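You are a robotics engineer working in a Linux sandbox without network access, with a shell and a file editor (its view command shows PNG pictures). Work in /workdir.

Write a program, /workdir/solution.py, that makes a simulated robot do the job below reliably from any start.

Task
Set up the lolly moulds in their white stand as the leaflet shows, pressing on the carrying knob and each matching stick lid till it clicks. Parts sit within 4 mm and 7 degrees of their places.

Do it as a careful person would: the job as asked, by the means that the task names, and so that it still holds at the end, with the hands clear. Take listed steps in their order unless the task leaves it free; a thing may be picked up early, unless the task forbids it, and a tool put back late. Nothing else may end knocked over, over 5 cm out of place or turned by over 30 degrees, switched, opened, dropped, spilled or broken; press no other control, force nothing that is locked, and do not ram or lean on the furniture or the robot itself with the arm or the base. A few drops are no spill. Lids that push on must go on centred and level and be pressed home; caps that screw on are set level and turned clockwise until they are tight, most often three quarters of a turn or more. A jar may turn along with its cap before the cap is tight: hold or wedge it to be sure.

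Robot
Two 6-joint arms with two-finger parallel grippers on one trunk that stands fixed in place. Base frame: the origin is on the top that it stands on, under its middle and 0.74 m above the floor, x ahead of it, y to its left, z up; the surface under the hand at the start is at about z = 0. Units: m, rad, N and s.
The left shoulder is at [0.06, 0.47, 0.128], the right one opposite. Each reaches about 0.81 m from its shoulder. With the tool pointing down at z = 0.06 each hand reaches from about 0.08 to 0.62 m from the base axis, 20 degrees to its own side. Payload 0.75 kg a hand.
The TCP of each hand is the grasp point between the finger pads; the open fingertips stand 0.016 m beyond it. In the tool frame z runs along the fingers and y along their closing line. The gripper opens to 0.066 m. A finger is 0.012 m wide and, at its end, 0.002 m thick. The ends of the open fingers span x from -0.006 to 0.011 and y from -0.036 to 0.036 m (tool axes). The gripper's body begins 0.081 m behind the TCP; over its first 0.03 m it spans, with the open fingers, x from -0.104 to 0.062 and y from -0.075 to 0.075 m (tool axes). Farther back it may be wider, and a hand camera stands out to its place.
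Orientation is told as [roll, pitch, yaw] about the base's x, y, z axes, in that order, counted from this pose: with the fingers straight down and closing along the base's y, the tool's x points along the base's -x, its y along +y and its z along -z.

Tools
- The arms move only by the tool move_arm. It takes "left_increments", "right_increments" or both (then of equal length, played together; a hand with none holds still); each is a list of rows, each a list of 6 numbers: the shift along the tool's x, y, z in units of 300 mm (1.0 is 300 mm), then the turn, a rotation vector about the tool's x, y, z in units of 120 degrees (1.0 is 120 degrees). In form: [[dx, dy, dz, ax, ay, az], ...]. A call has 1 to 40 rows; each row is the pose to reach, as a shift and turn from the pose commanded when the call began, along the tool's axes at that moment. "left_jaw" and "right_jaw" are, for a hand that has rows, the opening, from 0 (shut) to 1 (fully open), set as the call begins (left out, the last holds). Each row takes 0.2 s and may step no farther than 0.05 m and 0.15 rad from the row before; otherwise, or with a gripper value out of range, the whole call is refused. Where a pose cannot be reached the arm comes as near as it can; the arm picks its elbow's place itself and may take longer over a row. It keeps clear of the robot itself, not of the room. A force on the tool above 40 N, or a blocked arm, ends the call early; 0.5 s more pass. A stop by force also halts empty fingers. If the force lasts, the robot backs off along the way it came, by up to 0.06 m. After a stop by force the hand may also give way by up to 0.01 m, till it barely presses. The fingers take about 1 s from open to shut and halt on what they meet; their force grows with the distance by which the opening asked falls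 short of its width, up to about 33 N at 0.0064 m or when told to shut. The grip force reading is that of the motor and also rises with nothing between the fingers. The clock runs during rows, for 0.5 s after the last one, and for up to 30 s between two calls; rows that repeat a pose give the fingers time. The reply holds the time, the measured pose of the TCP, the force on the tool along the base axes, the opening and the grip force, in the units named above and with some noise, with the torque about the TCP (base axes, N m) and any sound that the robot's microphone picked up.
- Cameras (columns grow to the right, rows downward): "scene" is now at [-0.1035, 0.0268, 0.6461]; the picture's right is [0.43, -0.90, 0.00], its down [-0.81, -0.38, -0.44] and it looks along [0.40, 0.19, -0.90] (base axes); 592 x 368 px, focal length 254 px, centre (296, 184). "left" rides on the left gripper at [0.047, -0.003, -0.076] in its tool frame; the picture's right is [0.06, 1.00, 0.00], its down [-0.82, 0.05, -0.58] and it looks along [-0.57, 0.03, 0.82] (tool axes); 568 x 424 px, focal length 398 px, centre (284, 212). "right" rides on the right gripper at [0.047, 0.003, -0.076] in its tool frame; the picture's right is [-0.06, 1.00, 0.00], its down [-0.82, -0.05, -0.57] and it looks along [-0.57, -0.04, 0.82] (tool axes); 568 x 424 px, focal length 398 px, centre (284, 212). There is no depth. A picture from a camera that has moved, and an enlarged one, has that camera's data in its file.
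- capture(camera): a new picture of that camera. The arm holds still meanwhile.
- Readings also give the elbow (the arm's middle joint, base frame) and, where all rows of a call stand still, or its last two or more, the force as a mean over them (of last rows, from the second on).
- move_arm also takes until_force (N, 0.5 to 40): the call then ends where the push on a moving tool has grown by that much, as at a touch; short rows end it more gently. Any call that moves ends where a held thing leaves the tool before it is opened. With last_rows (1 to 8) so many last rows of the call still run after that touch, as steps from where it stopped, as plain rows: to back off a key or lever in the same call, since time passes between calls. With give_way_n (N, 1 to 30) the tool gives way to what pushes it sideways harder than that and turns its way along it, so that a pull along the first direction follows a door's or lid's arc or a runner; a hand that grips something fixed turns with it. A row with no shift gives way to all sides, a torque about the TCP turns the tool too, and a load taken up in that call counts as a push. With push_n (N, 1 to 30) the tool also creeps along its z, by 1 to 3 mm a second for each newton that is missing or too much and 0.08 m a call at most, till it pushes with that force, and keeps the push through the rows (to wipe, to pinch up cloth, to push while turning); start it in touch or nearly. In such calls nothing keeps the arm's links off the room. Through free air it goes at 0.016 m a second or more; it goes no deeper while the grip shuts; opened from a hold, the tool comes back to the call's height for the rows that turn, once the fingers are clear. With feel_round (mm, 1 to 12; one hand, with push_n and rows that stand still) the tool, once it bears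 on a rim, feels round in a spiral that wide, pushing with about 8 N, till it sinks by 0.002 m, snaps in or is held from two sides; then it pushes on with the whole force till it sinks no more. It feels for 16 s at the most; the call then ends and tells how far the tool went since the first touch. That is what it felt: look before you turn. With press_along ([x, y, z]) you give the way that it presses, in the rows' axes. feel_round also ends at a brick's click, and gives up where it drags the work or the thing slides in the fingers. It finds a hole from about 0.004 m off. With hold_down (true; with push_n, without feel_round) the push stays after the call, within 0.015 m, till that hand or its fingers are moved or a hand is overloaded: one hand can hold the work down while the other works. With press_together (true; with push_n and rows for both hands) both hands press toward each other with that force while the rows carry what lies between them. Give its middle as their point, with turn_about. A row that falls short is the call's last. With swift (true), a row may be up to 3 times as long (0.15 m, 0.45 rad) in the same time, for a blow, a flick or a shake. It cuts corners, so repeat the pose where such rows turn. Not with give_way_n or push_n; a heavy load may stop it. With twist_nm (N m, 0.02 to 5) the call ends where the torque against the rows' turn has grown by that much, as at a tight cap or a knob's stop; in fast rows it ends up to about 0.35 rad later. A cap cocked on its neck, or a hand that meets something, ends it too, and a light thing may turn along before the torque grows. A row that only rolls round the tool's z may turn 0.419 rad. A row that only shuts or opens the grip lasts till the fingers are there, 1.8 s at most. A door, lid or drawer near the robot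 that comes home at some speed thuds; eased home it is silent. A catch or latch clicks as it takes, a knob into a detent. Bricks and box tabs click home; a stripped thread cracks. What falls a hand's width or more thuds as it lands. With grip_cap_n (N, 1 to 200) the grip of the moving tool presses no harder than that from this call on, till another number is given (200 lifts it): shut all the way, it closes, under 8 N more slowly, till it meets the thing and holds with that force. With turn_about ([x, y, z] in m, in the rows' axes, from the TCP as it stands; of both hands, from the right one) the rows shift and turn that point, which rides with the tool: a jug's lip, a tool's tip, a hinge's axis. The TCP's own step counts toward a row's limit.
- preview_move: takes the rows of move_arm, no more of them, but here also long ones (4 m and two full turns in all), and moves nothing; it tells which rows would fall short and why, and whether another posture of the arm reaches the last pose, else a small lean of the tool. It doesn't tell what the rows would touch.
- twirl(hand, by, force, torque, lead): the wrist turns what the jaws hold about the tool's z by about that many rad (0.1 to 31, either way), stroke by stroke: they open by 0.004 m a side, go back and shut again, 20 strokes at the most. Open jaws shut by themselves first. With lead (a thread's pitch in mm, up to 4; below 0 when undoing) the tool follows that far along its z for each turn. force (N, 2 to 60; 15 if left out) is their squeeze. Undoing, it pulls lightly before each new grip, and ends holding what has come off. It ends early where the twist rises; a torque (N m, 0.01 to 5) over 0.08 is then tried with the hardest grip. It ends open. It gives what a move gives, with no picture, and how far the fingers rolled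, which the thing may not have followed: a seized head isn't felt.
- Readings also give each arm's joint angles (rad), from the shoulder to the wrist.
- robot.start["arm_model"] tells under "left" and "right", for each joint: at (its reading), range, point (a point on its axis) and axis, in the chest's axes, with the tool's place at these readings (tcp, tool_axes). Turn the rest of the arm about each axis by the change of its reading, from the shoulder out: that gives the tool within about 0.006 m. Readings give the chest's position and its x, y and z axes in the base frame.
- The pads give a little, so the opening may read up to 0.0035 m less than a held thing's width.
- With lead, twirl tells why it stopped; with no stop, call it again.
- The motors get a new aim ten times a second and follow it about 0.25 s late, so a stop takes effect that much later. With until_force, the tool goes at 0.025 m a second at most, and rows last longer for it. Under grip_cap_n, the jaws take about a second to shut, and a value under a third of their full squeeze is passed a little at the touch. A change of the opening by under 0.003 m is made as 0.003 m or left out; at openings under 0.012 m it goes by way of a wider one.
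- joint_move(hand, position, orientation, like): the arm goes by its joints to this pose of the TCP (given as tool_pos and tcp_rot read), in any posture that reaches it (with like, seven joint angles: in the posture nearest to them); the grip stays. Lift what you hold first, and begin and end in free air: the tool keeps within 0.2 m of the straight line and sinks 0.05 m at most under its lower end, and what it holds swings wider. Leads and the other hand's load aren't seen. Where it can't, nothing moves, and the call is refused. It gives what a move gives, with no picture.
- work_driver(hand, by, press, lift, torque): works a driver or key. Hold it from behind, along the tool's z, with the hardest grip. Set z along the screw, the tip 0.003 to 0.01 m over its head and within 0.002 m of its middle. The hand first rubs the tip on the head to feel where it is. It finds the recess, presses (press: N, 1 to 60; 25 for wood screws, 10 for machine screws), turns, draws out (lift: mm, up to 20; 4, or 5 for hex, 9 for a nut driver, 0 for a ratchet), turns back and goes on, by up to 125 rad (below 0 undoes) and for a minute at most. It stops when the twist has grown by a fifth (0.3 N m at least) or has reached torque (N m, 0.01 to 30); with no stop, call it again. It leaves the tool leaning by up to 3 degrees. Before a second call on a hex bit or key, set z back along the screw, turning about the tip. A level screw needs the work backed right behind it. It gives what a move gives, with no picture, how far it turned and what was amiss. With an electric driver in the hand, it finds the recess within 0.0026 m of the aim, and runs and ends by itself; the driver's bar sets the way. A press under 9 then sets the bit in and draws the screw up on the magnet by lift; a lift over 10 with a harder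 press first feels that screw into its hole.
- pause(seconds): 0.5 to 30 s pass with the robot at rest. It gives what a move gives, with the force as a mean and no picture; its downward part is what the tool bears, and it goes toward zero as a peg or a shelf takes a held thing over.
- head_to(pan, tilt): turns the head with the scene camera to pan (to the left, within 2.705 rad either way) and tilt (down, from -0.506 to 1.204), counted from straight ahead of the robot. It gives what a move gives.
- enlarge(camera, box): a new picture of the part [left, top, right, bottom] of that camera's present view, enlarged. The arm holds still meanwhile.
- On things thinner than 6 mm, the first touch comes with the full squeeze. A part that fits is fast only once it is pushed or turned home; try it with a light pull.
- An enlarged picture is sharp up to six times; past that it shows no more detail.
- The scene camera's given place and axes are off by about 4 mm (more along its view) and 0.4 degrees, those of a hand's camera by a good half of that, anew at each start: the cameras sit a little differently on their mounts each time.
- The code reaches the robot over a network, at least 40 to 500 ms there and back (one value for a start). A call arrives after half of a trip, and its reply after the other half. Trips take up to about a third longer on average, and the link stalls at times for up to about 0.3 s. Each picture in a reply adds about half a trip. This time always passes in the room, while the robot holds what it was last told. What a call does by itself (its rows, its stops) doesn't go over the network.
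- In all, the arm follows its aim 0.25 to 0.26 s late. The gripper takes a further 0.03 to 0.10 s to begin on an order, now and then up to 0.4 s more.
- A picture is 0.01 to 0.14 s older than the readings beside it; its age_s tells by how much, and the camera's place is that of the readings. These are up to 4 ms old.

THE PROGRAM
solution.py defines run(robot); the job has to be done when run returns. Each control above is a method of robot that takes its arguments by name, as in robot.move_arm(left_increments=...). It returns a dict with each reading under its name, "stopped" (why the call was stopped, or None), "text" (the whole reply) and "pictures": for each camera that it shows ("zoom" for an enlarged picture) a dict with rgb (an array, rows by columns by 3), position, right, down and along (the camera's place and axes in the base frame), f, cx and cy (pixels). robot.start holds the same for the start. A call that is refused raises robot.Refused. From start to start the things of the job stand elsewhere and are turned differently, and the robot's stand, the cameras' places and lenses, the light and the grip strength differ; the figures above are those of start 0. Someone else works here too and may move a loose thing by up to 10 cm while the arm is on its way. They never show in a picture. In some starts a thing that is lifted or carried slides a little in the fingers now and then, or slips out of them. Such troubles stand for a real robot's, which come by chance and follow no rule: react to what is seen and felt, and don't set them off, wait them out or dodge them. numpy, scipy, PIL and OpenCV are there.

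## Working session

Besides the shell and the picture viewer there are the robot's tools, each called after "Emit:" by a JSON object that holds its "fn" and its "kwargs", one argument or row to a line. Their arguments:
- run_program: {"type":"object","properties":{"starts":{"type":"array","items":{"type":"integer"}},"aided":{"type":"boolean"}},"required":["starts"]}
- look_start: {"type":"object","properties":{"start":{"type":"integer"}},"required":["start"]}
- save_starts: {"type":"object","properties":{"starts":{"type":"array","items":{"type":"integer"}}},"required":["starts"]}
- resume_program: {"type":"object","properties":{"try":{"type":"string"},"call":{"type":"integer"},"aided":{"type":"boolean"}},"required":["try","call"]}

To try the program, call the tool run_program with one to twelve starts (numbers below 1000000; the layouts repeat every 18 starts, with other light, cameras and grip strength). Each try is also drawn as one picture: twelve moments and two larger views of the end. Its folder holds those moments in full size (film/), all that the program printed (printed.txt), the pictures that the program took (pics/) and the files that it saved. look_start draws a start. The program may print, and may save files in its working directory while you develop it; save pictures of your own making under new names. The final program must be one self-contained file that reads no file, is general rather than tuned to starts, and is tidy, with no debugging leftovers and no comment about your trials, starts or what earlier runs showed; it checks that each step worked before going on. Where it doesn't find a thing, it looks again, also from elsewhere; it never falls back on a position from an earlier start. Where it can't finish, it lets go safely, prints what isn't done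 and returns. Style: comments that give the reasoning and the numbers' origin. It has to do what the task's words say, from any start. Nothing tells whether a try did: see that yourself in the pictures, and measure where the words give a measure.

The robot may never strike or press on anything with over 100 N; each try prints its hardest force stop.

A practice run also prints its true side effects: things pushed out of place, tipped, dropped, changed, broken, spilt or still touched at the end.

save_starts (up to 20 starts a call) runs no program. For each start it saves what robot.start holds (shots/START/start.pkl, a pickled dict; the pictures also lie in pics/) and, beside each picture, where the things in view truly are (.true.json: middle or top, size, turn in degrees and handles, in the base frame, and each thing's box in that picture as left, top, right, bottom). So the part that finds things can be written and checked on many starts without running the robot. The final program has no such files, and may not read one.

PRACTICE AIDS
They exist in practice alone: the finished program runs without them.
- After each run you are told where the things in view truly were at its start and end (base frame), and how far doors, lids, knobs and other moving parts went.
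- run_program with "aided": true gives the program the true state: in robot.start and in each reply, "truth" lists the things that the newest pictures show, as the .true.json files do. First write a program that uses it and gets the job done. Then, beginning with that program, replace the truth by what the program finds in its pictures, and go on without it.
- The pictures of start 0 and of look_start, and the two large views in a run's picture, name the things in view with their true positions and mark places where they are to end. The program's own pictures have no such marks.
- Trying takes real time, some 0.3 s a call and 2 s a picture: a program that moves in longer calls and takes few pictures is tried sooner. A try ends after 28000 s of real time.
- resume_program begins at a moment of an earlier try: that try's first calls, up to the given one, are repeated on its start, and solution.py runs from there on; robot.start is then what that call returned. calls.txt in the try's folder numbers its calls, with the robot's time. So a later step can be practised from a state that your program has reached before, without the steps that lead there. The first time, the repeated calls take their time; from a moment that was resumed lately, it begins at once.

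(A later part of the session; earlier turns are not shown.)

```bash
cd /workdir && cat src/p6_space.py src/p4_kin.py
```

```text
# --------------------------------------------------------------------------------------
# Free space: the known things by their shapes, all else by a relief carved from pictures
# --------------------------------------------------------------------------------------

def find_leaflets(view, covers):
    """The poses of the folded leaflets. A leaflet is where paper hides the mat, so its outline
    is tried all over the back of the top, in a small copy of the picture, and then fitted."""
    scale = 0.25
    grid = (np.dstack(np.meshgrid(*[np.arange(n) for n in (view.size * scale).astype(int)])) + 0.5) / scale
    floor = view.on_level(grid, 0.0)
    counts = (floor[..., 0] < 0.68) & (floor[..., 1] < 0.65) & (covered(view, covers, scale=scale, size=grid.shape[1::-1]) == 0)
    vote = (sample(view.colour("white"), grid) - 2 * sample(view.colour("mat"), grid)) * counts
    corners = np.vstack(LEAFLET.corners)

    def outline(x, y, yaw):
        uv = view.project(corners @ about_z(yaw).T + (x, y, 0)) * scale - 0.5
        hull = cv2.convexHull((uv * 16).astype(np.int32))
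        return cv2.fillConvexPoly(np.zeros(vote.shape, np.uint8), hull, 1, shift=4)

    def score(place):
        return cv2.sumElems(cv2.bitwise_and(vote, vote, mask=outline(*place)))[0]

    found = []
    for _ in range(2):
        best = max(itertools.product(np.arange(0.45, 0.76, 0.03), np.arange(-0.9, 0.6, 0.04),
                                     np.arange(-40, 41, 20) * DEG), key=score)
        for step in (0.03, 0.02, 0.01, 0.01, 0.005, 0.003):
            best = max(best + box(*[(-step, 0, step)] * 3) * (1, 1, 5), key=score)
        if score(best) * (view.depth(np.r_[best[:2], 0]) / view.f / scale) ** 2 < 0.1 ** 2:
            break
        vote *= 1 - grown(outline(*best), 2)
        T = shift(*best[:2], 0) @ turn(Z, best[2])
        prior = np.linalg.inv(variance((5 * MM, 5 * MM, 0.1 * MM), (0.1 * DEG, 0.1 * DEG, 2 * DEG)))
        found.append(fit(view, LEAFLET, T, "white", prior, covers).T)
    return found


def find_walls(view):
    """How far the mat runs ahead and to the left: walls stand along those two edges."""
    rows, columns = np.nonzero(cv2.erode(view.colour("mat"), np.ones((3, 3), np.uint8)) > 0.5)
    x, y, _ = view.on_level(np.c_[columns, rows] + 0.5, 0.0).T
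    edges = []
    for along in (x[y > 0.25], y[x > 0.2]):
        counts, limits = np.histogram(along, np.arange(0.4, 0.9, 0.005))
        edges.append(limits[1:][counts > 0.2 * counts.max()].max())
    return edges


class Relief:
    """Heights of all that the filter doesn't follow: leaflets, the other set, the arms' feet. A
    spot counts as built over up to the lowest point above it through which the mat was seen."""

    CELL, CORNER, CELLS = 4 * MM, np.array([-0.44, -0.76]), (296, 380)
    TALLEST = 0.27  # the leaflets are the tallest things on the top
    RADII = np.array([0, 4, 8, 12, 20, 28, 40, 52]) * MM

    def __init__(self):
        self.carved = np.full(self.CELLS, self.TALLEST, np.float32)
        self.leaflets, self.walls, self.heights = [], None, None

    def cell_of(self, points):
        return ((points[..., :2] - self.CORNER) / self.CELL).astype(int).clip(0, np.array(self.CELLS) - 1)

    def carve(self, view, things):
        open_ = (view.colour("mat") > 0.5).astype(np.uint8)
        for thing in things:
            own = (view.colour(thing.colour) > 0.5).astype(np.uint8)
            open_ |= grown(covered(view, [thing]), 4) & grown(own, 6)
        open_ = 1 - grown(1 - open_, 2)  # stray pixels must not bore holes
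        camera = np.array([[view.f, 0, view.centre[0] - 0.5], [0, view.f, view.centre[1] - 0.5], [0, 0, 1]])
        for z in np.arange(0, min(self.TALLEST, view.eye[2] - 0.03), 0.006):
            origin = np.r_[self.CORNER + self.CELL / 2, z] - view.eye
            warp = camera @ view.T[:3, :3].T @ np.c_[self.CELL * Y, self.CELL * X, origin]
            seen = cv2.warpPerspective(open_, warp, self.CELLS[::-1], flags=cv2.WARP_INVERSE_MAP)
            self.carved[(seen > 0) & (self.carved > z)] = z
        for thing in things:
            footprint = np.zeros(self.CELLS, np.uint8)
            for corners in thing.shape.corners if thing.carrier is None else ():
                cells = self.cell_of(carry(thing.pose(), corners))[:, ::-1].astype(np.int32)
                cv2.fillConvexPoly(footprint, cv2.convexHull(cells), 1)
            self.carved[grown(footprint, 1) > 0] = 0
        self.heights = None

    def build(self):
        """The heights, widened by each of the RADII."""
        height = cv2.morphologyEx(self.carved, cv2.MORPH_OPEN, np.ones((3, 3), np.uint8))
        x, y = (self.CORNER[k] + (np.indices(self.CELLS)[k] + 0.5) * self.CELL for k in (0, 1))
        for T in self.leaflets:  # the mat shows under them, so carving can't tell their height
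            u, v, _ = carry(inv(T), np.dstack([x, y, 0 * x])).transpose(2, 0, 1)
            under = (np.abs(u) < LEAFLET.half[0] + 0.015) & (np.abs(v) < LEAFLET.half[1] + 4 * MM)
            height[under] = np.interp(u + 3 * MM, *(LEAFLET_SECTION.T * MM))[under]
        for shoulder in SHOULDER.values():  # an arm hides the mat round its own foot
            away = np.hypot(x - shoulder[0], y - shoulder[1])
            height = np.where(away < 0.06, 0.16, np.where(away < 0.2, np.minimum(height, 0.025), height))
        height[np.hypot(x + 0.05, y) < 0.03] = 2  # the head's pole
        height[(x > self.walls[0]) | (y > self.walls[1]) | (y < -0.74)] = 2
        height[height <= 0] = -1
        discs = [cv2.getStructuringElement(cv2.MORPH_ELLIPSE, (2 * round(r / self.CELL) + 1,) * 2)
                 for r in self.RADII]
        self.heights = np.dstack([cv2.dilate(height, disc) + r / 2 for disc, r in zip(discs, self.RADII)])

    def clearance(self, points):
        if self.heights is None:
            self.build()
        i, j = self.cell_of(points).T
        clear = (points[:, 2:] > self.heights[i, j]).all(0).sum()
        return self.RADII[clear - 1] + self.CELL / 2 if clear else -self.CELL


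ROOMY = 20 * MM        # more clearance than this is of no further worth
LINK_RADIUS, CORNER_RADIUS = 35 * MM, 48 * MM


def clearance(world, points, ignore=(), radius=0.0):
    """How far balls round the points keep from everything that isn't ignored."""
    least = min(world.relief.clearance(points), ROOMY + radius)
    low, high = points.min(0) - least, points.max(0) + least
    for thing in world.known():
        if thing not in ignore:
            T = thing.pose()
            middle = carry(T, thing.shape.middle)
            if np.linalg.norm(middle - middle.clip(low, high)) < thing.shape.radius:
                least = thing.shape.clearance(T, points, least)
    return least - radius


def arm_clearance(world, side, q, gap, ignore=()):
    tool, (shoulder, _, elbow, wrist, _, _), _ = chain(side, q)
    points = carry(tool, hand_points(round(gap, 3)))
    # The upper arm is shaped like an L, and its corner is what comes near the wall.
    corner = shoulder + about_z(q[0]) @ about_y(q[1]) @ (UPPER_ARM * Z)
    # Fingertips have to go close to the top, whose height is well known: that gap counts threefold.
    return min(clearance(world, points, ignore), 3 * points[:, 2].min(),
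               clearance(world, np.linspace(elbow, wrist, 10), ignore, LINK_RADIUS),
               world.relief.walls[1] - corner[1] - CORNER_RADIUS)


def reach(side, T):
    """The angles for a tool pose, if they leave room for the joints' offsets and for corrections."""
    q = solve_arm(side, T)
    if q is None or q[2] < 0.55 or q[4] < 0.2 or (q < LOWEST + 0.12).any() or (q > HIGHEST - 0.12).any():
        return None
    return q


def straight(side, A, B, step=0.02):
    """The angles along a straight way from tool pose A (left out) to B, or None."""
    move = between(A, B)
    count = int(max(np.linalg.norm(move[:3]) / step, np.linalg.norm(move[3:]) / (4 * step))) + 1
    way = [reach(side, nudged(A, move * k / count)) for k in range(count + 1)]
    if any(q is None for q in way) or np.abs(np.diff(way, axis=0)).max() > 1.0:
        return None
    return way[1:]


def drawn_in(q):
    """The arm held high and close, clear of all on the top, facing the way that it does in q."""
    return np.array([q[0], -0.15, 1.25, 0, np.pi - 1.1, q[5]])


def raised(side, q, height=0.07):
    """The tool straight above its place in q or, if that is out of reach, swung up by the shoulder."""
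    T = chain(side, q)[0]
    above = reach(side, shift(0, 0, height) @ T)
    if above is not None and np.abs(above - q).max() < 1:
        return above
    return q - np.eye(6)[1] * height / np.linalg.norm((T[:3, 3] - SHOULDER[side])[:2])


def route(world, side, start, goal, gap):
    """Joint waypoints from start to goal: the shortest of a few ways that keeps the arm and
    what it holds clear, or else the one that keeps clearest."""
    held = [thing for thing in world.known() if thing.carrier is world.tools[side]]
    load = np.vstack([carry(thing.T, thing.kind.skin) for thing in held] + [np.zeros((1, 3))])
    other = world.tools[OTHER[side]].pose()

    def free(q):
        T = chain(side, q)[0]
        return min(arm_clearance(world, side, q, gap, held), clearance(world, carry(T, load), held),
                   hand_shape(FULL_GAP).clearance(other, carry(T, np.vstack([load, hand_points(FULL_GAP)])), ROOMY))

    def leg(a, b):
        count = int(max(apart(chain(side, a)[0], chain(side, b)[0])[0] / 0.025, np.abs(b - a).max() / 0.12)) + 1
        return min(free(a + (b - a) * k / count) for k in range(1, count + 1))

    wanted = min(ROOMY, free(start), free(goal)) - 1 * MM
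    (up_a, top_a, in_a), (up_b, top_b, in_b) = ((raised(side, q), raised(side, q, 0.15), drawn_in(q))
                                                for q in (start, goal))
    best = None
    for vias in ([], [up_b], [up_a], [up_a, up_b], [top_a, top_b], [in_b, up_b], [up_a, in_a], [in_a, in_b],
                 [up_a, in_a, in_b, up_b], [top_a, in_a, in_b, top_b]):
        way = [start] + vias + [goal]
        room = min(leg(a, b) for a, b in zip(way, way[1:]))
        if best is None or room > best[0]:
            best = room, way[1:]
        if room >= wanted:
            break
    return best[1]


def vantages(world, side, point, distance, yaw=None, margin=ROOMY):
    """Angles from which the hand's camera sees the point above its fingers, the best first:
    nearly from above, and turned by about this yaw."""
    outward = np.arctan2(*(point - SHOULDER[side])[1::-1])
    camera, found = world.cameras[side].T, []
    ray = camera[:3, :3] @ unit(np.array([0, -0.2, 1]))
    for turned, tilt in itertools.product(np.arange(-150, 151, 30) * DEG, np.array([-20, 0, 20, 40]) * DEG):
        R = about_z(outward) @ about_y(-tilt) @ about_z(turned) @ TOOL_DOWN
        q = reach(side, pose(R, point - R @ (camera[:3, 3] + distance * ray)))
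        slant = angle_between(R @ ray, -Z)
        if q is not None and slant < 55 * DEG:
            found.append((slant + (0.1 * abs(turned) if yaw is None else abs(turned - yaw)), q))
    for _, q in sorted(found, key=lambda pair: pair[0]):
        if arm_clearance(world, side, q, FULL_GAP) >= margin:
            yield q


# --------------------------------------------------------------------------------------
# Arm kinematics. Lengths and ranges are those of robot.start["arm_model"]; the six angles
# are waist, shoulder, elbow, forearm roll, wrist pitch, tool roll, all right-handed.
# --------------------------------------------------------------------------------------

SHOULDER = {"left": np.array([0.06, 0.47, 0.128]), "right": np.array([0.06, -0.47, 0.128])}
OTHER = {"left": "right", "right": "left"}
UPPER_ARM, FOREARM, WRIST_TO_TCP = np.array([0.06, 0, 0.30]), 0.30, 0.20
LOWEST = np.array([-3.054, -1.815, 0.035, -3.054, -1.832, -3.054])
HIGHEST = np.array([3.054, 1.221, 3.106, 3.054, 2.199, 3.054])
TOOL_DOWN = np.diag([-1.0, 1.0, -1.0])


def about_y(a):
    c, s = np.cos(a), np.sin(a)
    return np.array([[c, 0, s], [0, 1, 0], [-s, 0, c]])


def about_z(a):
    c, s = np.cos(a), np.sin(a)
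    return np.array([[c, -s, 0], [s, c, 0], [0, 0, 1]])


def chain(side, q):
    """The tool's pose, and a point and the direction of each joint's axis."""
    waist = about_z(q[0])
    elbow = SHOULDER[side] + waist @ about_y(q[1]) @ UPPER_ARM
    forearm = waist @ about_y(q[1] + q[2])
    wrist = elbow + FOREARM * forearm[:, 2]
    hand = forearm @ about_z(q[3]) @ about_y(q[4])
    tool = pose(hand @ about_z(q[5]), wrist + WRIST_TO_TCP * hand[:, 2])
    return (tool, np.array([SHOULDER[side], SHOULDER[side], elbow, wrist, wrist, wrist]),
            np.array([Z, waist[:, 1], waist[:, 1], forearm[:, 2], hand[:, 1], hand[:, 2]]))


def jacobian(side, q):
    tool, points, axes = chain(side, q)
    return np.vstack([np.cross(axes, tool[:3, 3] - points).T, axes.T])


def solve_arm(side, T):
    """The angles for a tool pose, facing it with the elbow up and the wrist bent downwards
    (the one posture that this program uses), or None if it is too far or too near."""
    wrist = T[:3, 3] - WRIST_TO_TCP * T[:3, 2] - SHOULDER[side]
    upper, span = np.hypot(UPPER_ARM[0], UPPER_ARM[2]), np.sqrt(wrist @ wrist)
    cosine = (span ** 2 - upper ** 2 - FOREARM ** 2) / (2 * upper * FOREARM)
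    if abs(cosine) > 1.02:  # a straight arm may read a millimetre or two longer than it is
        return None
    cosine = np.clip(cosine, -1, 1)
    bend, offset = np.arccos(cosine), np.arctan2(UPPER_ARM[0], UPPER_ARM[2])
    waist = np.arctan2(wrist[1], wrist[0])
    shoulder = (np.arctan2(np.hypot(wrist[0], wrist[1]), wrist[2]) - offset
                - np.arctan2(FOREARM * np.sin(bend), upper + FOREARM * cosine))
    R = (about_z(waist) @ about_y(shoulder + bend + offset)).T @ T[:3, :3]
    return np.array([waist, shoulder, bend + offset, np.arctan2(R[1, 2], R[0, 2]),
                     np.arccos(np.clip(R[2, 2], -1, 1)), np.arctan2(R[2, 1], -R[2, 0])])


def read_pose(reply, side):
    turned = Rotation.from_euler("xyz", reply[side + "_tcp_rot"]).as_matrix()
    return pose(turned @ TOOL_DOWN, reply[side + "_tool_pos"])
```

```bash
cd /workdir && cat src/p7_plan.py
```

```text
# --------------------------------------------------------------------------------------
# Planning: which hand takes a part where, whether it changes hands, and how it goes in
# --------------------------------------------------------------------------------------

LEAST_ROOM = 2 * MM
LOOK_BACKS = (0.09, 0.06)  # how far back along the fingers a pick begins; the second if reach is short
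HAND_BACK = 0.07           # the same for a handover


class Grip:
    """G: the tool's pose in the part's axes. width: of the part between the pads. final: the
    fingers hold the part's upper end, so that it can go in. point: the place between the pads."""

    def __init__(self, G, width, cost=0.0, final=False, point=None):
        self.G, self.width, self.cost, self.final, self.point = G, width, cost, final, point

    def gap(self, spare=24 * MM):
        return round(min(self.width + spare, FULL_GAP), 3)


def grips_at(point, closing, width, depth, slants, cost=0.0, final=False, approach=-Z):
    """Grips on a point of a part (mm), with the fingertips reaching depth past it. A slant is
    an angle about the closing line, counted from the given approach."""
    found, point = [], np.array(point) * MM
    for slant, flip in itertools.product(slants, (1, -1)):
        z = turn(closing, slant * DEG)[:3, :3] @ approach
        R = np.c_[np.cross(flip * closing, z), flip * closing, z]
        # The middle of the pads lies 2 mm off the tool's axis, towards the camera.
        G = pose(R, point - R @ (2 * MM, 0, FINGERTIP - depth * MM))
        skew = abs((slant + 45) % 90 - 45)
        found.append(Grip(G, width * MM, cost + skew / 45, final and abs(slant) <= 45, point))
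    return found


ALONG = range(-45, 46, 15)
ACROSS = [sign * 90 + slant for sign in (1, -1) for slant in ALONG]
ENDWISE = np.arange(-5, 6) * 22.5
GRIPS = {
    lid_kind: grips_at((0, 0, 19), X, 11.4, 12, ALONG, final=True)                 # the handle's faces
    + grips_at((0, 0, 24), Y, 19.5, 12, ALONG, 0.6, final=True)                    # its edges
    + grips_at((0, 0, 26), Y, 20, 6, ACROSS, 0.6) + grips_at((0, 0, 26), Y, 20, 2, ACROSS, 1.2)
    + grips_at((0, 0, -27), Y, 10.6, 10, ACROSS) + grips_at((0, 0, -42), Y, 10.6, 10, ACROSS, 0.5)
    + grips_at((0, 18, -1.7), Z, 10.5, 3, ENDWISE, 0.8, approach=-Y)               # plate and plug, at either end
    + grips_at((0, -18, -1.7), Z, 10.5, 3, ENDWISE, 0.8, approach=Y)
    + grips_at((0, 0, 1.7), Y, 54, 9, (-105, -90, -75, 75, 90, 105), 1.5),         # the plate from end to end
    mould_kind: sum((grips_at((0, y, 77), X, 24, 12, ALONG, abs(y) / 30, final=True) for y in (0, -9, 9)), [])
    + grips_at((0, 0, 77), Y, 48, 12, ALONG, 0.4, final=True)
    + grips_at((0, 0, 25), X, 21.5, 12, ACROSS, 0.5) + grips_at((0, 0, 25), Y, 46, 6, ACROSS, 0.5)
    + grips_at((0, 0, 60), X, 23, 12, ACROSS, 0.8) + grips_at((0, 0, 60), Y, 47, 6, ACROSS, 0.8),
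    knob_kind: grips_at((0, 0, 92), Y, 28, 10, ALONG, final=True)                  # the head
    + sum((grips_at((0, 0, z), Y, width, depth, ACROSS, cost + (9 - depth) / 5) for depth in (9, 4)
           for z, width, cost in ((38, 18.5, 0), (24, 19.5, 0.4), (54, 17.5, 0.4), (68, 16.7, 0.8))), []),
}


def spins(part):
    """The turns about its own axis that leave a part looking the same."""
    return [turn(Z, angle) for angle in np.arange(0, 2 * np.pi, np.pi / (6 if part.kind is knob_kind else 1))]


def strain(q):
    """The cost of a posture: a stretched arm sags and sticks most, and limits leave no room."""
    return 3 * max(0, 0.95 - q[2]) + 2 * max(0, abs(q[5]) - 2.6) + 0.2 * abs(q[3])


def tightness(room):
    return 5 * max(0, 1 - room / (12 * MM)) ** 2


def back(T, distance):
    return T @ shift(0, 0, -distance)


class Step:
    """One step of a plan: the hand 'side' picks, takes over or puts in, with this grip."""

    def __init__(self, action, side, grip, cost, **details):
        self.action, self.side, self.grip, self.cost = action, side, grip, cost
        self.__dict__.update(details)


def way_out(world, part, side, T, gap, far):
    """Tool poses that lead the part from the grasp T to free air, or None. A standing part
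    rises straight; one that lies under something is first drawn out sideways."""
    held, stands = carry(inv(T) @ part.pose(), part.kind.skin), part.pose()[2, 2] > 0.8
    if stands:
        sunk = part.kind is lid_kind or part.pose()[2, 3] > FLOOR_Z / 2
        ways, far, ignore = [[shift(0, 0, 0.075 if sunk else 0.03) @ T]], 0.04, (part, world.holder, world.stand)
    else:
        ways = [[]] + [[nudged(T, np.r_[out * np.cos(a), out * np.sin(a), rise, 0, 0, yaw * DEG])]
                       for out, yaw in ((0.012, 0), (0.025, 0), (0.012, 30), (0.012, -30), (0.04, 0), (0.025, 30),
                                        (0.025, -30), (0.06, 0), (0.02, 60), (0.02, -60))
                       for rise in (0.01, 0.025) for a in np.arange(8) * np.pi / 4]
        ignore = (part,)
    least = min(clearance(world, carry(T, held), ignore) - 1 * MM, 2 * MM)
    for way in ways:
        way = way + [back((way or [T])[-1], far)]
        legs = [straight(side, A, B, 0.012) for A, B in zip([T] + way, way)]
        if all(legs):
            stops = sum(legs, [])
            if (all(clearance(world, carry(chain(side, q)[0], held), ignore) > least for q in stops)
                    and all(arm_clearance(world, side, q, gap, (part,)) > LEAST_ROOM / 2 for q in stops[::2])):
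                return way
    return None


def pick_choices(part):
    """Picks that an arm can reach, unchecked. The hand may lean a little from square to a
    lying part, which then rolls to suit the pads."""
    P = part.pose()
    lies = P[2, 2] < 0.8
    turned = [LEVEL]
    if part.kind is knob_kind:
        turned = [turn(Z, np.arctan2(P[2, 1], P[2, 0]))] if lies else spins(part)
    for grip, spin in itertools.product(GRIPS[part.kind], turned):
        pivot = Y if abs(grip.G[2, 1]) > 0.5 else Z
        for lean in (0, -12, 12, -24, 24, -36, 36) if lies and grip.width < 0.03 else (0,):
            G = spin @ shift(*grip.point) @ turn(pivot, lean * DEG) @ shift(*-grip.point) @ grip.G
            slant = np.arccos(np.clip(-P[2] @ G[:, 2], -1, 1))
            for side in SHOULDER if slant < 62 * DEG else ():
                q = reach(side, P @ G)
                if q is not None:
                    lean_cost = abs(lean) / (40 if part.kind is knob_kind else 15)
                    yield Step("pick", side, grip, grip.cost + strain(q) + slant + lean_cost, G=G)


def check_pick(world, part, step):
    """Adds the cost of the surroundings to a pick; False if they rule it out."""
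    T, best = part.pose() @ step.G, None
    for spare, cost in ((24 * MM, 0), (14 * MM, 0.7)):
        gap = step.grip.gap(spare)
        room = arm_clearance(world, step.side, reach(step.side, T), gap, (part,))
        if room < LEAST_ROOM or part.shape.clearance(part.pose(), carry(T, hand_points(gap)), ROOMY) < LEAST_ROOM:
            continue
        for far in LOOK_BACKS:
            way = straight(step.side, T, back(T, far), 0.023)
            rooms = [arm_clearance(world, step.side, q, gap, (part,)) for q in way] if way else [0]
            if min(rooms) > LEAST_ROOM and rooms[-1] > 3 * LEAST_ROOM:
                option = cost + tightness(min(room, *rooms)) + 20 * (LOOK_BACKS[0] - far), gap, far
                best = min(best or option, option)
                break
        if best and best[0] < 0.7:
            break
    if best is None:
        return False
    cost, step.gap, step.far = best
    step.out = way_out(world, part, step.side, T, step.grip.width, step.far)
    step.cost += cost + 0.5 * len(step.out or ())
    return step.out is not None


# How far above its seat a part hovers with its lower end 15 to 25 mm over the opening.
HOVER = {knob_kind: 0.035, mould_kind: 0.064, lid_kind: 0.072}


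def put_in(world, part, side, grip, seat):
    """The best way to put the part in with this grip, or None."""
    best = None
    for spin in spins(part) if grip.final else ():
        # Beside the knob there may be no room to follow a mould right down; it then slides the rest.
        for short in (0, 0.012, 0.024) if part.kind is mould_kind else (0,):
            T = shift(0, 0, short) @ seat @ spin @ grip.G
            q = reach(side, T)
            if q is None or (best and strain(q) + 100 * short >= best.cost - grip.cost):
                continue
            ways = [straight(side, T, shift(0, 0, HOVER[part.kind] - short) @ T), straight(side, T, back(T, 0.06))]
            if None in ways:
                continue
            room = min(arm_clearance(world, side, p, grip.gap(14 * MM), (part,)) for p in [q] + sum(ways, []))
            cost = grip.cost + strain(ways[0][-1]) + 100 * short + tightness(room) + angle_between(T[:3, 2], -Z)
            cost += 3 * (part.kind is lid_kind and abs(grip.G[1, 1]) > 0.7)  # held by its edges, a lid swings aside
            if room > 1.5 * LEAST_ROOM and (best is None or cost < best.cost):
                best = Step("put", side, grip, cost, spin=spin, short=short)
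    return best


def hands_clear(giver, taker):
    """Can the taker come in and the giver leave, the part being where both grips have it?"""
    for a, b in ((giver, taker), (taker, giver)):
        shape, points = hand_shape(a.gap()), hand_points(b.gap())
        if any(shape.clearance(a.G, carry(back(b.G, away), points), ROOMY) < 8 * MM for away in (0, 0.03, HAND_BACK)):
            return False
    return True


def meeting(world, part, side, giver, taker):
    """The best pose of the part for the hand 'side' to take it over, with its cost, or None.
    The two hands come down on it from their own sides, about equally steeply."""
    grips = {side: taker, OTHER[side]: giver}
    left, right = grips["left"].G[:3, 2], grips["right"].G[:3, 2]
    if not 55 * DEG < angle_between(left, right) < 150 * DEG or not hands_clear(giver, taker):
        return None
    down, across = unit(left + right), unit(right - left)
    level = pose(np.array([np.cross(across, -down), across, -down]))
    middle = (giver.G[:3, 3] + taker.G[:3, 3]) / 2
    options = []
    for (x, z), pitch, yaw in itertools.product(((0.27, 0.19), (0.2, 0.19), (0.27, 0.25)), (0, -20, 20), (0, 20, -20)):
        P = shift(x, 0, z) @ turn(Z, yaw * DEG) @ turn(Y, pitch * DEG) @ level @ shift(*-middle)
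        qs = {hand: reach(hand, P @ grips[hand].G) for hand in grips}
        if all(q is not None for q in qs.values()):
            options.append((sum(map(strain, qs.values())) + z + (abs(pitch) + abs(yaw)) / 100, P, qs))
    for cost, P, qs in sorted(options, key=lambda option: option[0]):
        ways = {hand: straight(hand, P @ grip.G, back(P @ grip.G, HAND_BACK)) for hand, grip in grips.items()}
        if (all(ways.values()) and clearance(world, carry(P, part.kind.skin), (part,)) >= ROOMY
                and all(arm_clearance(world, hand, q, FULL_GAP, (part,)) > 0.015
                        for hand in grips for q in (qs[hand], ways[hand][-1]))):
            return cost, P
    return None


HANDOVER_COST, LAYING_COST = 3.0, 12.0


def endings_for(world, part, seat):
    return {(side, grip): put_in(world, part, side, grip, seat) for side in SHOULDER for grip in GRIPS[part.kind]}


def plan(world, part, seat, endings, held=None):
    """The cheapest steps from where the part lies, or from held = (side, grip), to its seat or,
    failing that, to a free spot; None if it can't be taken. It is an A* search in which the
    dear checks are made last."""
    if held:
        endings = {**endings, held: put_in(world, part, *held, seat)}
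    cheapest = {side: min((step.cost for step in endings.values() if step and step.side == side), default=np.inf)
                for side in SHOULDER}
    queue, count, done = [], itertools.count(), set()

    def offer(spent, steps, checked):
        last = steps[-1]
        ending = endings.get((last.side, last.grip))
        to_come = 0 if last.action in ("put", "lay") else min(
            ending.cost if ending else np.inf, HANDOVER_COST + cheapest[OTHER[last.side]],
            2 * HANDOVER_COST + cheapest[last.side], LAYING_COST)
        heapq.heappush(queue, (spent + last.cost + to_come, next(count), spent, steps, checked))

    for step in [Step("hold", *held, 0)] if held else pick_choices(part):
        # Grips like one that has failed on this part are tried last.
        step.cost += sum(3.0 for side, grip in part.failed if side == step.side and not held
                         and np.allclose(grip.point, step.grip.point) and apart(grip.G, step.grip.G)[1] < 20 * DEG)
        offer(0, [step], step.action == "hold")
    while queue:
        _, _, spent, steps, checked = heapq.heappop(queue)
        last = steps[-1]
        if last.action in ("put", "lay"):
            return steps
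        if (last.side, last.grip) in done:
            continue
        if not checked:
            if last.action == "pick":
                checked = check_pick(world, part, last)
            elif found := meeting(world, part, last.side, steps[-2].grip, last.turned):
                checked, last.cost, last.place = True, last.cost + found[0], found[1]
            if checked:
                offer(spent, steps, True)
            continue
        done.add((last.side, last.grip))
        spent += last.cost
        offer(spent, steps + [endings.get((last.side, last.grip)) or Step("lay", last.side, last.grip, LAYING_COST)], True)
        side = OTHER[last.side]
        for grip in GRIPS[part.kind] if len(steps) < 3 and min(cheapest.values()) < np.inf else ():
            if ((endings.get((side, grip)) or len(steps) == 1 and grip.cost < 1.6) and (side, grip) not in done
                    and np.linalg.norm(grip.G[:3, 3] - last.grip.G[:3, 3]) > 0.015):
                for spin in spins(part)[::2 if part.kind is knob_kind else 1]:
                    turned = Grip(spin @ grip.G, grip.width)
                    offer(spent, steps + [Step("take", side, grip, HANDOVER_COST + grip.cost, turned=turned)], False)
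    return None


def laying(world, part, side):
    """A tool pose in which the held part can be let go on an open spot that both hands reach,
    as nearly at rest as its grip allows; None if there is none."""
    def crowding(spot):
        free = [clearance(world, ring(radius, 0.02, 12) + spot, (part,), 0.015) > 0 for radius in np.arange(1, 6) * 0.025]
        return np.linalg.norm(spot - (0.26, -0.05, 0)) / 0.1 - (free + [False]).index(False)

    gap = round(min(2 * world.fingers[side][1].T[1, 3] + 14 * MM, FULL_GAP), 3)
    held, ways = carry(part.T, part.kind.skin), []
    for rest, spin in itertools.product(part.kind.rests_on_mat[::2], spins(part)):
        T = rest @ spin @ inv(part.T)
        slant = angle_between(T[:3, 2], -Z)
        short = max(0, slant - 55 * DEG)  # the hand can't lie flatter, so the part tips the rest of the way
        T = turn(unit(np.cross(Z, T[:3, 2])), short) @ T
        lowest = carry(T, held)[:, 2].min()
        drop = max(2 * MM, 4 * MM + lowest - carry(T, hand_points(gap))[:, 2].min())
        if short < 60 * DEG:
            ways.append((slant + 2 * short + 100 * drop, shift(0, 0, drop - lowest) @ T))
    spots = sorted(box(np.arange(0.1, 0.5, 0.03), np.arange(-0.3, 0.42, 0.03), [0]), key=crowding)
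    options = [(0.05 * rank + cost, shift(*spot) @ T) for rank, spot in enumerate(spots[:60]) for cost, T in ways]
    for _, T in sorted(options, key=lambda option: option[0]):
        way = straight(side, back(T, LOOK_BACKS[1]), T)
        if way and all(arm_clearance(world, side, q, gap, (part,)) > 3 * LEAST_ROOM and clearance(
                world, carry(chain(side, q)[0] @ part.T, part.kind.skin), (part,)) > 0.01 for q in way):
            return T
    return None


# --------------------------------------------------------------------------------------
# The leaflet, and carrying the stand to where the hands have room
# --------------------------------------------------------------------------------------

class Seat:
    """A place to fill: T in the axes of the stand or, for a lid, of the mould in the seat below."""

    def __init__(self, stand, kind, colour, T, below=None):
        self.stand, self.kind, self.colour, self.T, self.below = stand, kind, colour, T, below
        self.part, self.endings, self.tries, self.searches = None, {}, 0, 0

    def __str__(self):
        return f"{self.colour} {self.kind.name}"

    def suits(self, part):
        return (part.kind, part.colour) == (self.kind, self.colour)

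    def base(self):
        return self.below.part if self.below and self.below.part else self.stand

    def pose(self):
        return self.base().pose() @ (self.below.T if self.below and not self.below.part else LEVEL) @ self.T

    def level(self, height=0.0):
        """The upright pose at a height over the seat."""
        return shift(*self.pose()[:3, 3] + height * Z) @ turn(Z, yaw_of(self.pose()))

    def height(self, part):
        return part.pose()[2, 3] - self.pose()[2, 3]


def leaflet_steps(stand):
    """The knob, the moulds of each row, the lids of each row. Seen from above, the colours run
    teal, yellow, pink in one row and back in the other, so either row may count as the first:
    the one farther from the left arm does, and each row is filled from its far end."""
    def nearness(seat):
        return -np.linalg.norm(seat.pose()[:3, 3] - SHOULDER["left"])

    rows = sorted((sorted((Seat(stand, mould_kind, colour, shift(50 * MM * column * row, 43 * MM * row, FLOOR_Z))
                           for column, colour in zip((-1, 0, 1), ("teal", "yellow", "pink"))), key=nearness)
                   for row in (1, -1)), key=lambda seats: sum(map(nearness, seats)))
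    lids = [[Seat(stand, lid_kind, seat.colour, shift(0, 0, MOULD_H), seat) for seat in seats] for seats in rows]
    return [[Seat(stand, knob_kind, "white", shift(0, 0, DECK_Z))]] + rows + lids


def carrying(world, move):
    """The step that carries the stand by its knob, just off the mat, by the shift 'move', or None."""
    knob, best = world.knob, None
    load = [thing for thing in world.known() if thing is world.stand or thing.seated()]
    points = np.vstack([carry(thing.pose(), thing.kind.skin) for thing in load])
    least = min(clearance(world, points, load) - 1 * MM, 6 * MM)
    if any(clearance(world, points + move * k, load) < least for k in np.linspace(0, 1, 2 + int(np.linalg.norm(move) / 0.008))[1:]):
        return None
    for side, grip, spin in itertools.product(SHOULDER, GRIPS[knob_kind], spins(knob)):
        T = knob.pose() @ spin @ grip.G
        way = straight(side, T, shift(*move) @ T, 0.03) if grip.final else None
        if way and (best is None or grip.cost + strain(way[0]) < best.cost):
            ends = [straight(side, A, back(A, LOOK_BACKS[1]), 0.03) for A in (T, shift(*move) @ T)]
            if all(ends):
                gap = grip.gap(14 * MM)
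                room = min([arm_clearance(world, side, q, gap, (knob,)) for q in [reach(side, T)] + ends[0]]
                           + [arm_clearance(world, side, q, gap, load) for q in way + ends[1]])
                cost = grip.cost + strain(way[0]) + tightness(room)
                if room > LEAST_ROOM and (best is None or cost < best.cost):
                    best = Step("carry", side, grip, cost, G=spin @ grip.G, gap=gap, move=move)
    return best


def better_places(world, seats, wanted=()):
    """Shifts of the stand as (gain, shift), best first. An upright hand is at ease from 0.30 to
    0.50 m from its shoulder; and loose parts, the wanted ones most, need 0.1 m of room."""
    places, S = np.array([seat.pose()[:2, 3] for seat in seats]), world.stand.pose()
    loose = [thing for thing in world.known() if thing.loose()]
    middles = np.array([thing.middle() for thing in loose]).reshape(-1, 3) * (1, 1, 0) + (0, 0, DECK_Z)
    weights = np.array([6.0 if thing in wanted else 1.0 for thing in loose])

    def unease(move):
        away = np.array([np.linalg.norm(places + move[:2] - shoulder[:2], axis=1) for shoulder in SHOULDER.values()])
        stretch = np.maximum(np.abs(away - 0.4) - 0.1, 0).min(0) / 0.04
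        crowd = np.maximum(0, 1 - STAND.distance(carry(inv(S), middles - move)) / 0.1)
        return (stretch ** 2).max() + weights @ crowd ** 2 + np.linalg.norm(move) / 0.08

    steps = np.arange(-0.12, 0.121, 0.02)
    return sorted(((unease(np.zeros(3)) - unease(move), move) for move in box(steps, steps, [0])
                   if 0.025 < np.linalg.norm(move) < 0.125), key=lambda option: -option[0])
```

```bash
cd /workdir && cat src/p2_shapes.py; cat dev/hooks.py
```

```text
# --------------------------------------------------------------------------------------
# The parts of the set, in mm, measured by fitting these models to enlarged pictures
# --------------------------------------------------------------------------------------

def slab(width, length, radius, z0, z1):
    return np.vstack([oblong(width, length, radius, z0), oblong(width, length, radius, z1)])


def in_mm(solids, rims=(), spacing=1.5):
    return Shape([s * MM for s in solids], [(r * MM, d * MM) for r, d in rims], spacing * MM)


# The stand: origin under its middle, x along the rows. Its floor's edge is too dark to
# show, so the model has only the floor's upper face.
FLOOR_Z, DECK_Z, STUD_Z = 6 * MM, 50 * MM, 63 * MM
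SLOTS = [(50 * column, 43 * row) for row in (1, -1) for column in (-1, 0, 1)]
STAND = in_mm([slab(168, 156, 11, 44.5, 50), slab(168, 156, 11, 5.3, 6.2),
               np.vstack([ring(6, 50, 16), ring(6, 62, 16), ring(5, 63, 16)]),
               box((-79, -75), (-70, 70), (6, 45)), box((75, 79), (-70, 70), (6, 45))],
              [(oblong(24.7, 48.5, 0, 50, middle=slot), 5.5) for slot in SLOTS]
              + [(oblong(168, 156, 11, 50), 0)], spacing=2.5)

# A mould: origin in the middle of its bottom, thin along x. It tapers, so its bottom
# enters a slot with 1.5 to 2 mm to spare all round.
MOULD_H = 85 * MM
MOULD = in_mm([np.vstack([oblong(24, 48, 5, 85), oblong(20.5, 45.3, 6, 0)])],
              [(oblong(24, 48, 5, 85), 0), (oblong(20, 44, 4, 85), 0)])

# A lid: origin in the middle of its plate's underside, z towards the handle, thin along x.
# The solids are plate, plug, stick and handle; the plug has 2 mm to spare in a mould.
LID = in_mm([slab(30, 54, 8, 0, 3.5), slab(16.3, 40, 3, -7, 0),
             blade(3.3, [(5.3, 0), (5.3, -52.5), (2, -58.2)]),
             blade(11.4, [(8, 3.5), (10.8, 35.8), (8.9, 42.7), (4.3, 45.6), (0, 45.8)])])

# The knob: origin in the middle of its foot, which has the hole for the stud.
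KNOB_PROFILE = [(13.3, 0), (13.3, 4.8), (10, 15), (8, 78.8), (14, 86), (14, 98), (9.2, 103)]
KNOB = in_mm([np.vstack([ring(*a), ring(*b)]) for a, b in zip(KNOB_PROFILE, KNOB_PROFILE[1:])])

# The wooden drying holder: top, floor and end walls. Lids stand in it or poke into its open sides.
HOLDER = in_mm([slab(72, 276, 4, 62, 70), slab(72, 276, 4, 0, 8),
                box((-33, 33), (-138, -130), (8, 62)), box((-33, 33), (130, 138), (8, 62))],
               [(oblong(72, 276, 4, 70), 0)], spacing=4)

# A leaflet: an A3 sheet that leans back on a steeper prop. Its section, x away from the reader:
LEAFLET_SECTION = np.array([(-96.5, 0), (38.5, 265), (96.5, 0)])
LEAFLET = in_mm([np.vstack([box((x - 0.5, x + 0.5), (-210, 210), [z]) for x, z in LEAFLET_SECTION[k:k + 2]])
                 for k in (0, 1)], spacing=8)


def skin(corners, spacing):
    """Points all over the hull of the corners."""
    points = []
    for a, b, c in corners[ConvexHull(corners).simplices]:
        n = int(max(np.linalg.norm(b - a), np.linalg.norm(c - a)) / spacing * 1.5) + 1
        points += [a + (b - a) * i / n + (c - a) * j / n for i in range(n + 1) for j in range(n + 1 - i)]
    points = np.vstack([corners, points])
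    return points[np.unique(np.round(points / spacing), axis=0, return_index=True)[1]]


def lying(shape, tilted, foot=0.0):
    """The shape's pose when it is tilted so, with its middle over the origin."""
    x, y, _ = carry(tilted, shape.middle)
    return shift(-x, -y, foot - carry(tilted, np.vstack(shape.corners))[:, 2].min()) @ tilted


def resting(shape, tilted, period, foot=0.0):
    """One way to rest, at every 10 degrees of yaw up to the shape's symmetry."""
    return [turn(Z, yaw * DEG) @ lying(shape, tilted, foot) for yaw in range(0, period, 10)]


class Kind:
    """rests: the poses to look for; rare_rests: those after a fall. slack: how far (m, rad) a
    true rest may differ in height and tilt; things that lie may lean on a neighbour."""

    def __init__(self, name, shape, slack=None, rests=(), rare_rests=()):
        self.name, self.shape, self.slack = name, shape, slack
        self.rests, self.rare_rests = list(rests), list(rare_rests)
        self.skin = np.vstack([skin(corners, shape.radius / 14) for corners in shape.corners])
        self.rests_on_mat = [T for T in self.rests + self.rare_rests if carry(T, self.skin)[:, 2].min() < 3 * MM]


LEVEL = np.eye(4)
stand_kind = Kind("stand", STAND, (0.1 * MM, 0.1 * DEG), resting(STAND, LEVEL, 180, foot=5.3 * MM))
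holder_kind = Kind("holder", HOLDER, (0.3 * MM, 0.3 * DEG), resting(HOLDER, LEVEL, 180))
knob_kind = Kind("knob", KNOB, (1.0 * MM, 1.5 * DEG), resting(KNOB, turn(Y, 90 * DEG), 360),
                 [lying(KNOB, LEVEL)])
mould_kind = Kind("mould", MOULD, (0.3 * MM, 0.5 * DEG), resting(MOULD, LEVEL, 180),
                  resting(MOULD, turn(Y, 91 * DEG), 360) + resting(MOULD, turn(X, 91 * DEG), 360))
# A lid lies on its plate and handle with the stick in the air, or stands in the drying holder.
lid_kind = Kind("lid", LID, (2.0 * MM, 6 * DEG),
                resting(LID, turn(Y, 102 * DEG), 360) + resting(LID, LEVEL, 180, foot=12 * MM),
                resting(LID, turn(X, 115 * DEG), 360))


# --------------------------------------------------------------------------------------
# The hand, in mm along the tool's axes, from the robot's data and from pictures of it
# --------------------------------------------------------------------------------------

FULL_GAP, FINGERTIP = 66 * MM, 16 * MM
FINGERS = {s: in_mm([np.vstack([box((-2.1, 7.9), (0, 1.7 * s), [16.1]),
                                box((-24, 20), (6 * s, 28.5 * s), [-45])])], spacing=1.0)
           for s in (1, -1)}
JAWS = {s: [FINGERS[s].corners[0], box((-26, 24), (3 * s, 34 * s), (-81, -45)) * MM] for s in (1, -1)}
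HAND_BODY = [corners * MM for corners in (
    box((-22, 22), (-75, 75), (-125, -81)),     # the rail of the jaws
    box((-35, 35), (-25, 25), (-235, -81)),     # motor and wrist
    box((-104, -25), (-23, 23), (-150, -85)),   # the bracket on the far side from the camera
    box((36, 62), (-12, 12), (-97, -72)))]      # the camera
FOREARM_SHAPE = in_mm([box((-30, 30), (-45, 45), (-30, 330))], spacing=50)
JAW_SKIN = {s: np.vstack([skin(JAWS[s][0], 4 * MM), skin(JAWS[s][1], 7 * MM)]) for s in (1, -1)}
BODY_SKIN = np.vstack([skin(corners, 9 * MM) for corners in HAND_BODY])


@functools.cache
def hand_points(gap):
    return np.vstack([JAW_SKIN[s] + s * gap / 2 * Y for s in (1, -1)] + [BODY_SKIN])


@functools.cache
def hand_shape(gap):
    return Shape([corners + s * gap / 2 * Y for s in (1, -1) for corners in JAWS[s]] + HAND_BODY, spacing=0.05)


# ======== development hooks (not part of the final program) ========
import pickle, time, traceback
np.set_printoptions(precision=1, suppress=True, linewidth=200)
_log = open('log.txt', 'w', buffering=1); _moves = []; _t0 = time.time(); _st = {'calls': 0}
def log(*a): print('[%d %.0fs]' % (_st['calls'], time.time() - _t0), *a, file=_log)
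def desc(st):
    g = st.grip; G = g.G; p = carry(G, [0.002, 0, 0.006]) * 1000
    return f"{st.action[0:2]}{st.side[0].upper()}(z{p[2]:.0f} w{g.width*1000:.0f} a{angle_between(G[:3,2],-Z)/DEG:.0f} c{st.cost:.1f}" + (f" out{len(st.out)}" if st.action == 'pick' and len(st.out) > 1 else '') + (f" s{st.short*1000:.0f}" if st.action == 'put' and st.short else '') + ')'
class _Robot:
    def __init__(s, r): s.r = r; s.start = r.start; s.Refused = r.Refused; s.truth = None
    def __getattr__(s, n):
        f = getattr(s.r, n)
        def g(**k):
            rep = f(**k); _st['calls'] += 1
            if rep.get('truth'): _st['truth'] = rep['truth']
            special = {a: b for a, b in k.items() if 'increments' not in a and a not in ('camera', 'box')}
            if n == 'move_arm':
                extra = [l for l in rep['text'].split('\n') if l.split(':')[0] not in rep and l.strip()]
                if rep['stopped'] or extra or 'heard' in rep:
                    side = 'left' if 'left_increments' in k else 'right'
                    log('   reply', rep['stopped'], 'F', np.array(rep[side + '_force']), {a: b for a, b in rep.items() if a not in s.start and 'mean' not in a and 'allow' not in a})
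            return rep
        return g
def _wrap(cls, name, before=None, after=None):
    f = getattr(cls, name)
    def g(self, *a, **k):
        c = before(self, *a, **k) if before else None
        r = f(self, *a, **k)
        if after: after(self, r, c, *a, **k)
        return r
    setattr(cls, name, g)
def _after_follow(arm, r, q0, goals, pace=FAST, free=True, **k):
    e = between(chain(arm.side, goals[-1])[0], arm.pose())
    if VERBOSE: log('     mv', arm.side[0], 'len %.0f' % (1000 * apart(chain(arm.side, q0)[0], chain(arm.side, goals[-1])[0])[0]), 'err', e[:3] * 1000, '%.1fdeg' % (np.linalg.norm(e[3:]) / DEG), 'F', arm.force)
_wrap(Arm, 'follow', lambda arm, *a, **k: arm.q.copy(), _after_follow)
def _rel(arm):
    part, seat = arm.part(), _st.get('seat')
    if part is None or seat is None: return ''
    S = seat.pose(); d = inv(S) @ part.pose()
    return f'at {d[:3,3]*1000} tilt {rotvec(d @ turn(Z, -yaw_of(d)))[:2]/DEG} yaw {((yaw_of(d)/DEG+90)%180-90):.1f}'
def _after_send(arm, r, c, poses, jaw=None, **k):
    if _st.get('press'): log('     press F', arm.force, _rel(arm), 'CLICK' if arm.clicked else '')
_wrap(Arm, 'send', None, _after_send)
_wrap(Arm, 'press', lambda arm, T, *a: (log('     before press', arm.force, _rel(arm), arm.clicked), _st.update(press=[T])), lambda *a: _st.update(press=None))
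def _tip(arm, point):
    part, seat = arm.part(), _st.get('seat'); e, c = ENTRY[part.kind][:2]
    p = carry(inv(seat.level(e + c[2])), carry(arm.pose(), point)); s = np.sign(p[:2])
    return np.r_[(c[:2] - np.abs(p[:2])), p[2]] * 1000
_wrap(Arm, 'sink', lambda arm, p, *a, **k: (_tip(arm, p), _st['calls']), lambda arm, r, c, p, *a, **k: log('   DIP' if k['lag'] < 0.0025 else '   SINK' if k['lag'] < 0.0035 else '   RIGHT', r, c[0], '->', _tip(arm, p), 'n', _st['calls'] - c[1], _rel(arm) if k['lag'] > 0.0025 else '', 'F', arm.force))
_wrap(Job, 'enter', lambda job, arm, *a: _st['calls'], lambda job, r, c, arm, *a: log('   ENTERED', arm.part(), _st['calls'] - c, _rel(arm)))
class _P(pickle.Pickler):
    def persistent_id(s, o): return _names.get(id(o))
class _U(pickle.Unpickler):
    def persistent_load(s, n): return _objs[n]
_objs = {n: o for n, o in globals().items() if isinstance(o, (Kind, Shape)) or isinstance(o, type) and o.__module__ == Job.__module__}
_objs.update({f'g{k.name}{i}': g for k in GRIPS for i, g in enumerate(GRIPS[k])}); _objs.update({f'f{s}': FINGERS[s] for s in FINGERS})
_names = {id(o): n for n, o in _objs.items()}
def _dump_job(job):
    _objs['robot'] = job.robot; _names[id(job.robot)] = 'robot'
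    h, job.world.relief.heights = job.world.relief.heights, None
    _P(open('j%04d.pkl' % _st['calls'], 'wb')).dump(job); job.world.relief.heights = h
_wrap(Job, 'advance', _dump_job)
RESUME = None
_wrap(Arm, 'jaws', None, lambda arm, r, c, gap, **k: log('     jaws', arm.side[0], gap, '-> %.1f' % (arm.gap * 1000)))
_wrap(World, 'regain', lambda w, v, t: t.T.copy(), lambda w, r, c, v, t: log('   regain', t, r, between(c, t.T)[:3] * 1000, between(c, t.T)[3:] / DEG))
_wrap(World, 'search', lambda w, *a, **k: [t for t in w.things if t.T is None], lambda w, r, c, v, *a, **k: c and v.live and log('   search', v.name, [(str(t), t.T is not None and (t.middle() * 1000).round()) for t in c]))
def _draw(v, world, fits):
    im = v.rgb.clip(0, 255).astype(np.uint8)
    for t in world.known():
        P, _, _, s = t.shape.outline(carry(inv(t.pose()), v.eye)); W = carry(t.pose(), P); ok = v.shows(W, 2)
        for u, w in v.project(W[ok]).astype(int): im[w, u - 1:u + 1] = (0, 255, 0) if t in fits else (255, 0, 0)
    cv2.imwrite('o%03d_%s.jpg' % (_st['calls'], v.name), im[:, :, ::-1])
def _after_look(job, fits, before, view, *a, **k):
    out = []
    for t, T in before.items():
        if t.T is None: out.append(f'{t} LOST'); continue
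        if not t.placed(): continue
        d = between(T, t.T)
        if isinstance(t.carrier, Tool) or t is _st.get('part') or (t in fits and not fits[t].stayed):
            out.append(f"{t}: " + (f"{fits[t].share:.2f} {'' if fits[t].stayed else 'MOVED'} {d[:3]*1000}{d[3:]/DEG}" if t in fits else 'unseen'))
    log('   look', view.name, len(fits), 'S' if job.world.stand in fits else '', '; '.join(out)); _draw(view, job.world, fits)
def _state(w): return dict(P=w.P.astype(np.float32), mounts=w.mounts, bodies=[(None if b.T is None else b.T.copy(), w.bodies.index(b.carrier) if b.carrier else None) for b in w.bodies], tools={s: (t.read.copy(), t.offset.copy()) for s, t in w.tools.items()}, leaflets=w.relief.leaflets)
def _before_look(job, view, *a, **k):
    if DUMP: pickle.dump(dict(world=_state(job.world), pic={**view.pic, 'rgb': cv2.imencode('.png', view.pic['rgb'])[1]}, tone=view.tone, name=view.name, read=getattr(view, 'read', None), gap=getattr(view, 'gap', None), part=job.world.things.index(_st['part']) if _st.get('part') else None), open('s%03d.pkl' % _st['calls'], 'wb'))
    return {t: t.T.copy() for t in job.world.known()}
_wrap(Job, 'look', _before_look, _after_look)
_wrap(Job, 'view_of', None, lambda job, v, c, name, pic: setattr(v, 'pic', pic))
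def _step(job, part, step, *a): _st['part'] = part; _st['seat'] = a[0] if a else None; log(str(part), desc(step), (part.middle() * 1000).round())
_wrap(Job, 'lay', lambda job, arm: log('LAY', arm.part()))
_wrap(Job, 'carry_stand', lambda job, st: log('CARRY', desc(st), st.move))
for _n in ('pick', 'take_over', 'put'): _wrap(Job, _n, _step)
_wrap(Job, 'survey', None, lambda job, r, c: pickle.dump(dict(world=_state(job.world), carved=job.world.relief.carved, leaflets=job.world.relief.leaflets, walls=job.world.relief.walls), open('survey.pkl', 'wb')))
_wrap(Job, 'survey', None, lambda job, r, c: log('survey: missing', [str(t) for t in job.world.things if t.T is None], *[job.world.tools[s].offset / DEG for s in SHOULDER], 'walls', job.world.relief.walls))
_init = Setback.__init__
def _sb(self, *a): _init(self, *a); _st['press'] = None; log('SETBACK', *a)
Setback.__init__ = _sb
_wrap(Job, 'inspect', lambda job, seats: _st['calls'], lambda job, r, c, seats: log('INSPECT', len(seats), 'calls', _st['calls'] - c, 'open', [str(s) for s in seats if s.part is None],
      'worst', max([(round(1000 * apart(s.part.pose(), s.pose())[0], 1), str(s)) for s in seats if s.part] or [0])))
VERBOSE = DUMP = True
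_run = run
def run(robot):
    try:
        if RESUME:
            _objs['robot'] = _Robot(robot); _st['calls'] = int(RESUME[-8:-4]); job = _U(open(RESUME, 'rb')).load(); job.survey = lambda: None; Job.__getstate__ = lambda s: {k: v for k, v in s.__dict__.items() if k != 'survey'}
            globals()['Job'] = lambda r: job
        _run(_Robot(robot))
    except Exception: traceback.print_exc(limit=-3); log(traceback.format_exc())
    finally: log('end')
```

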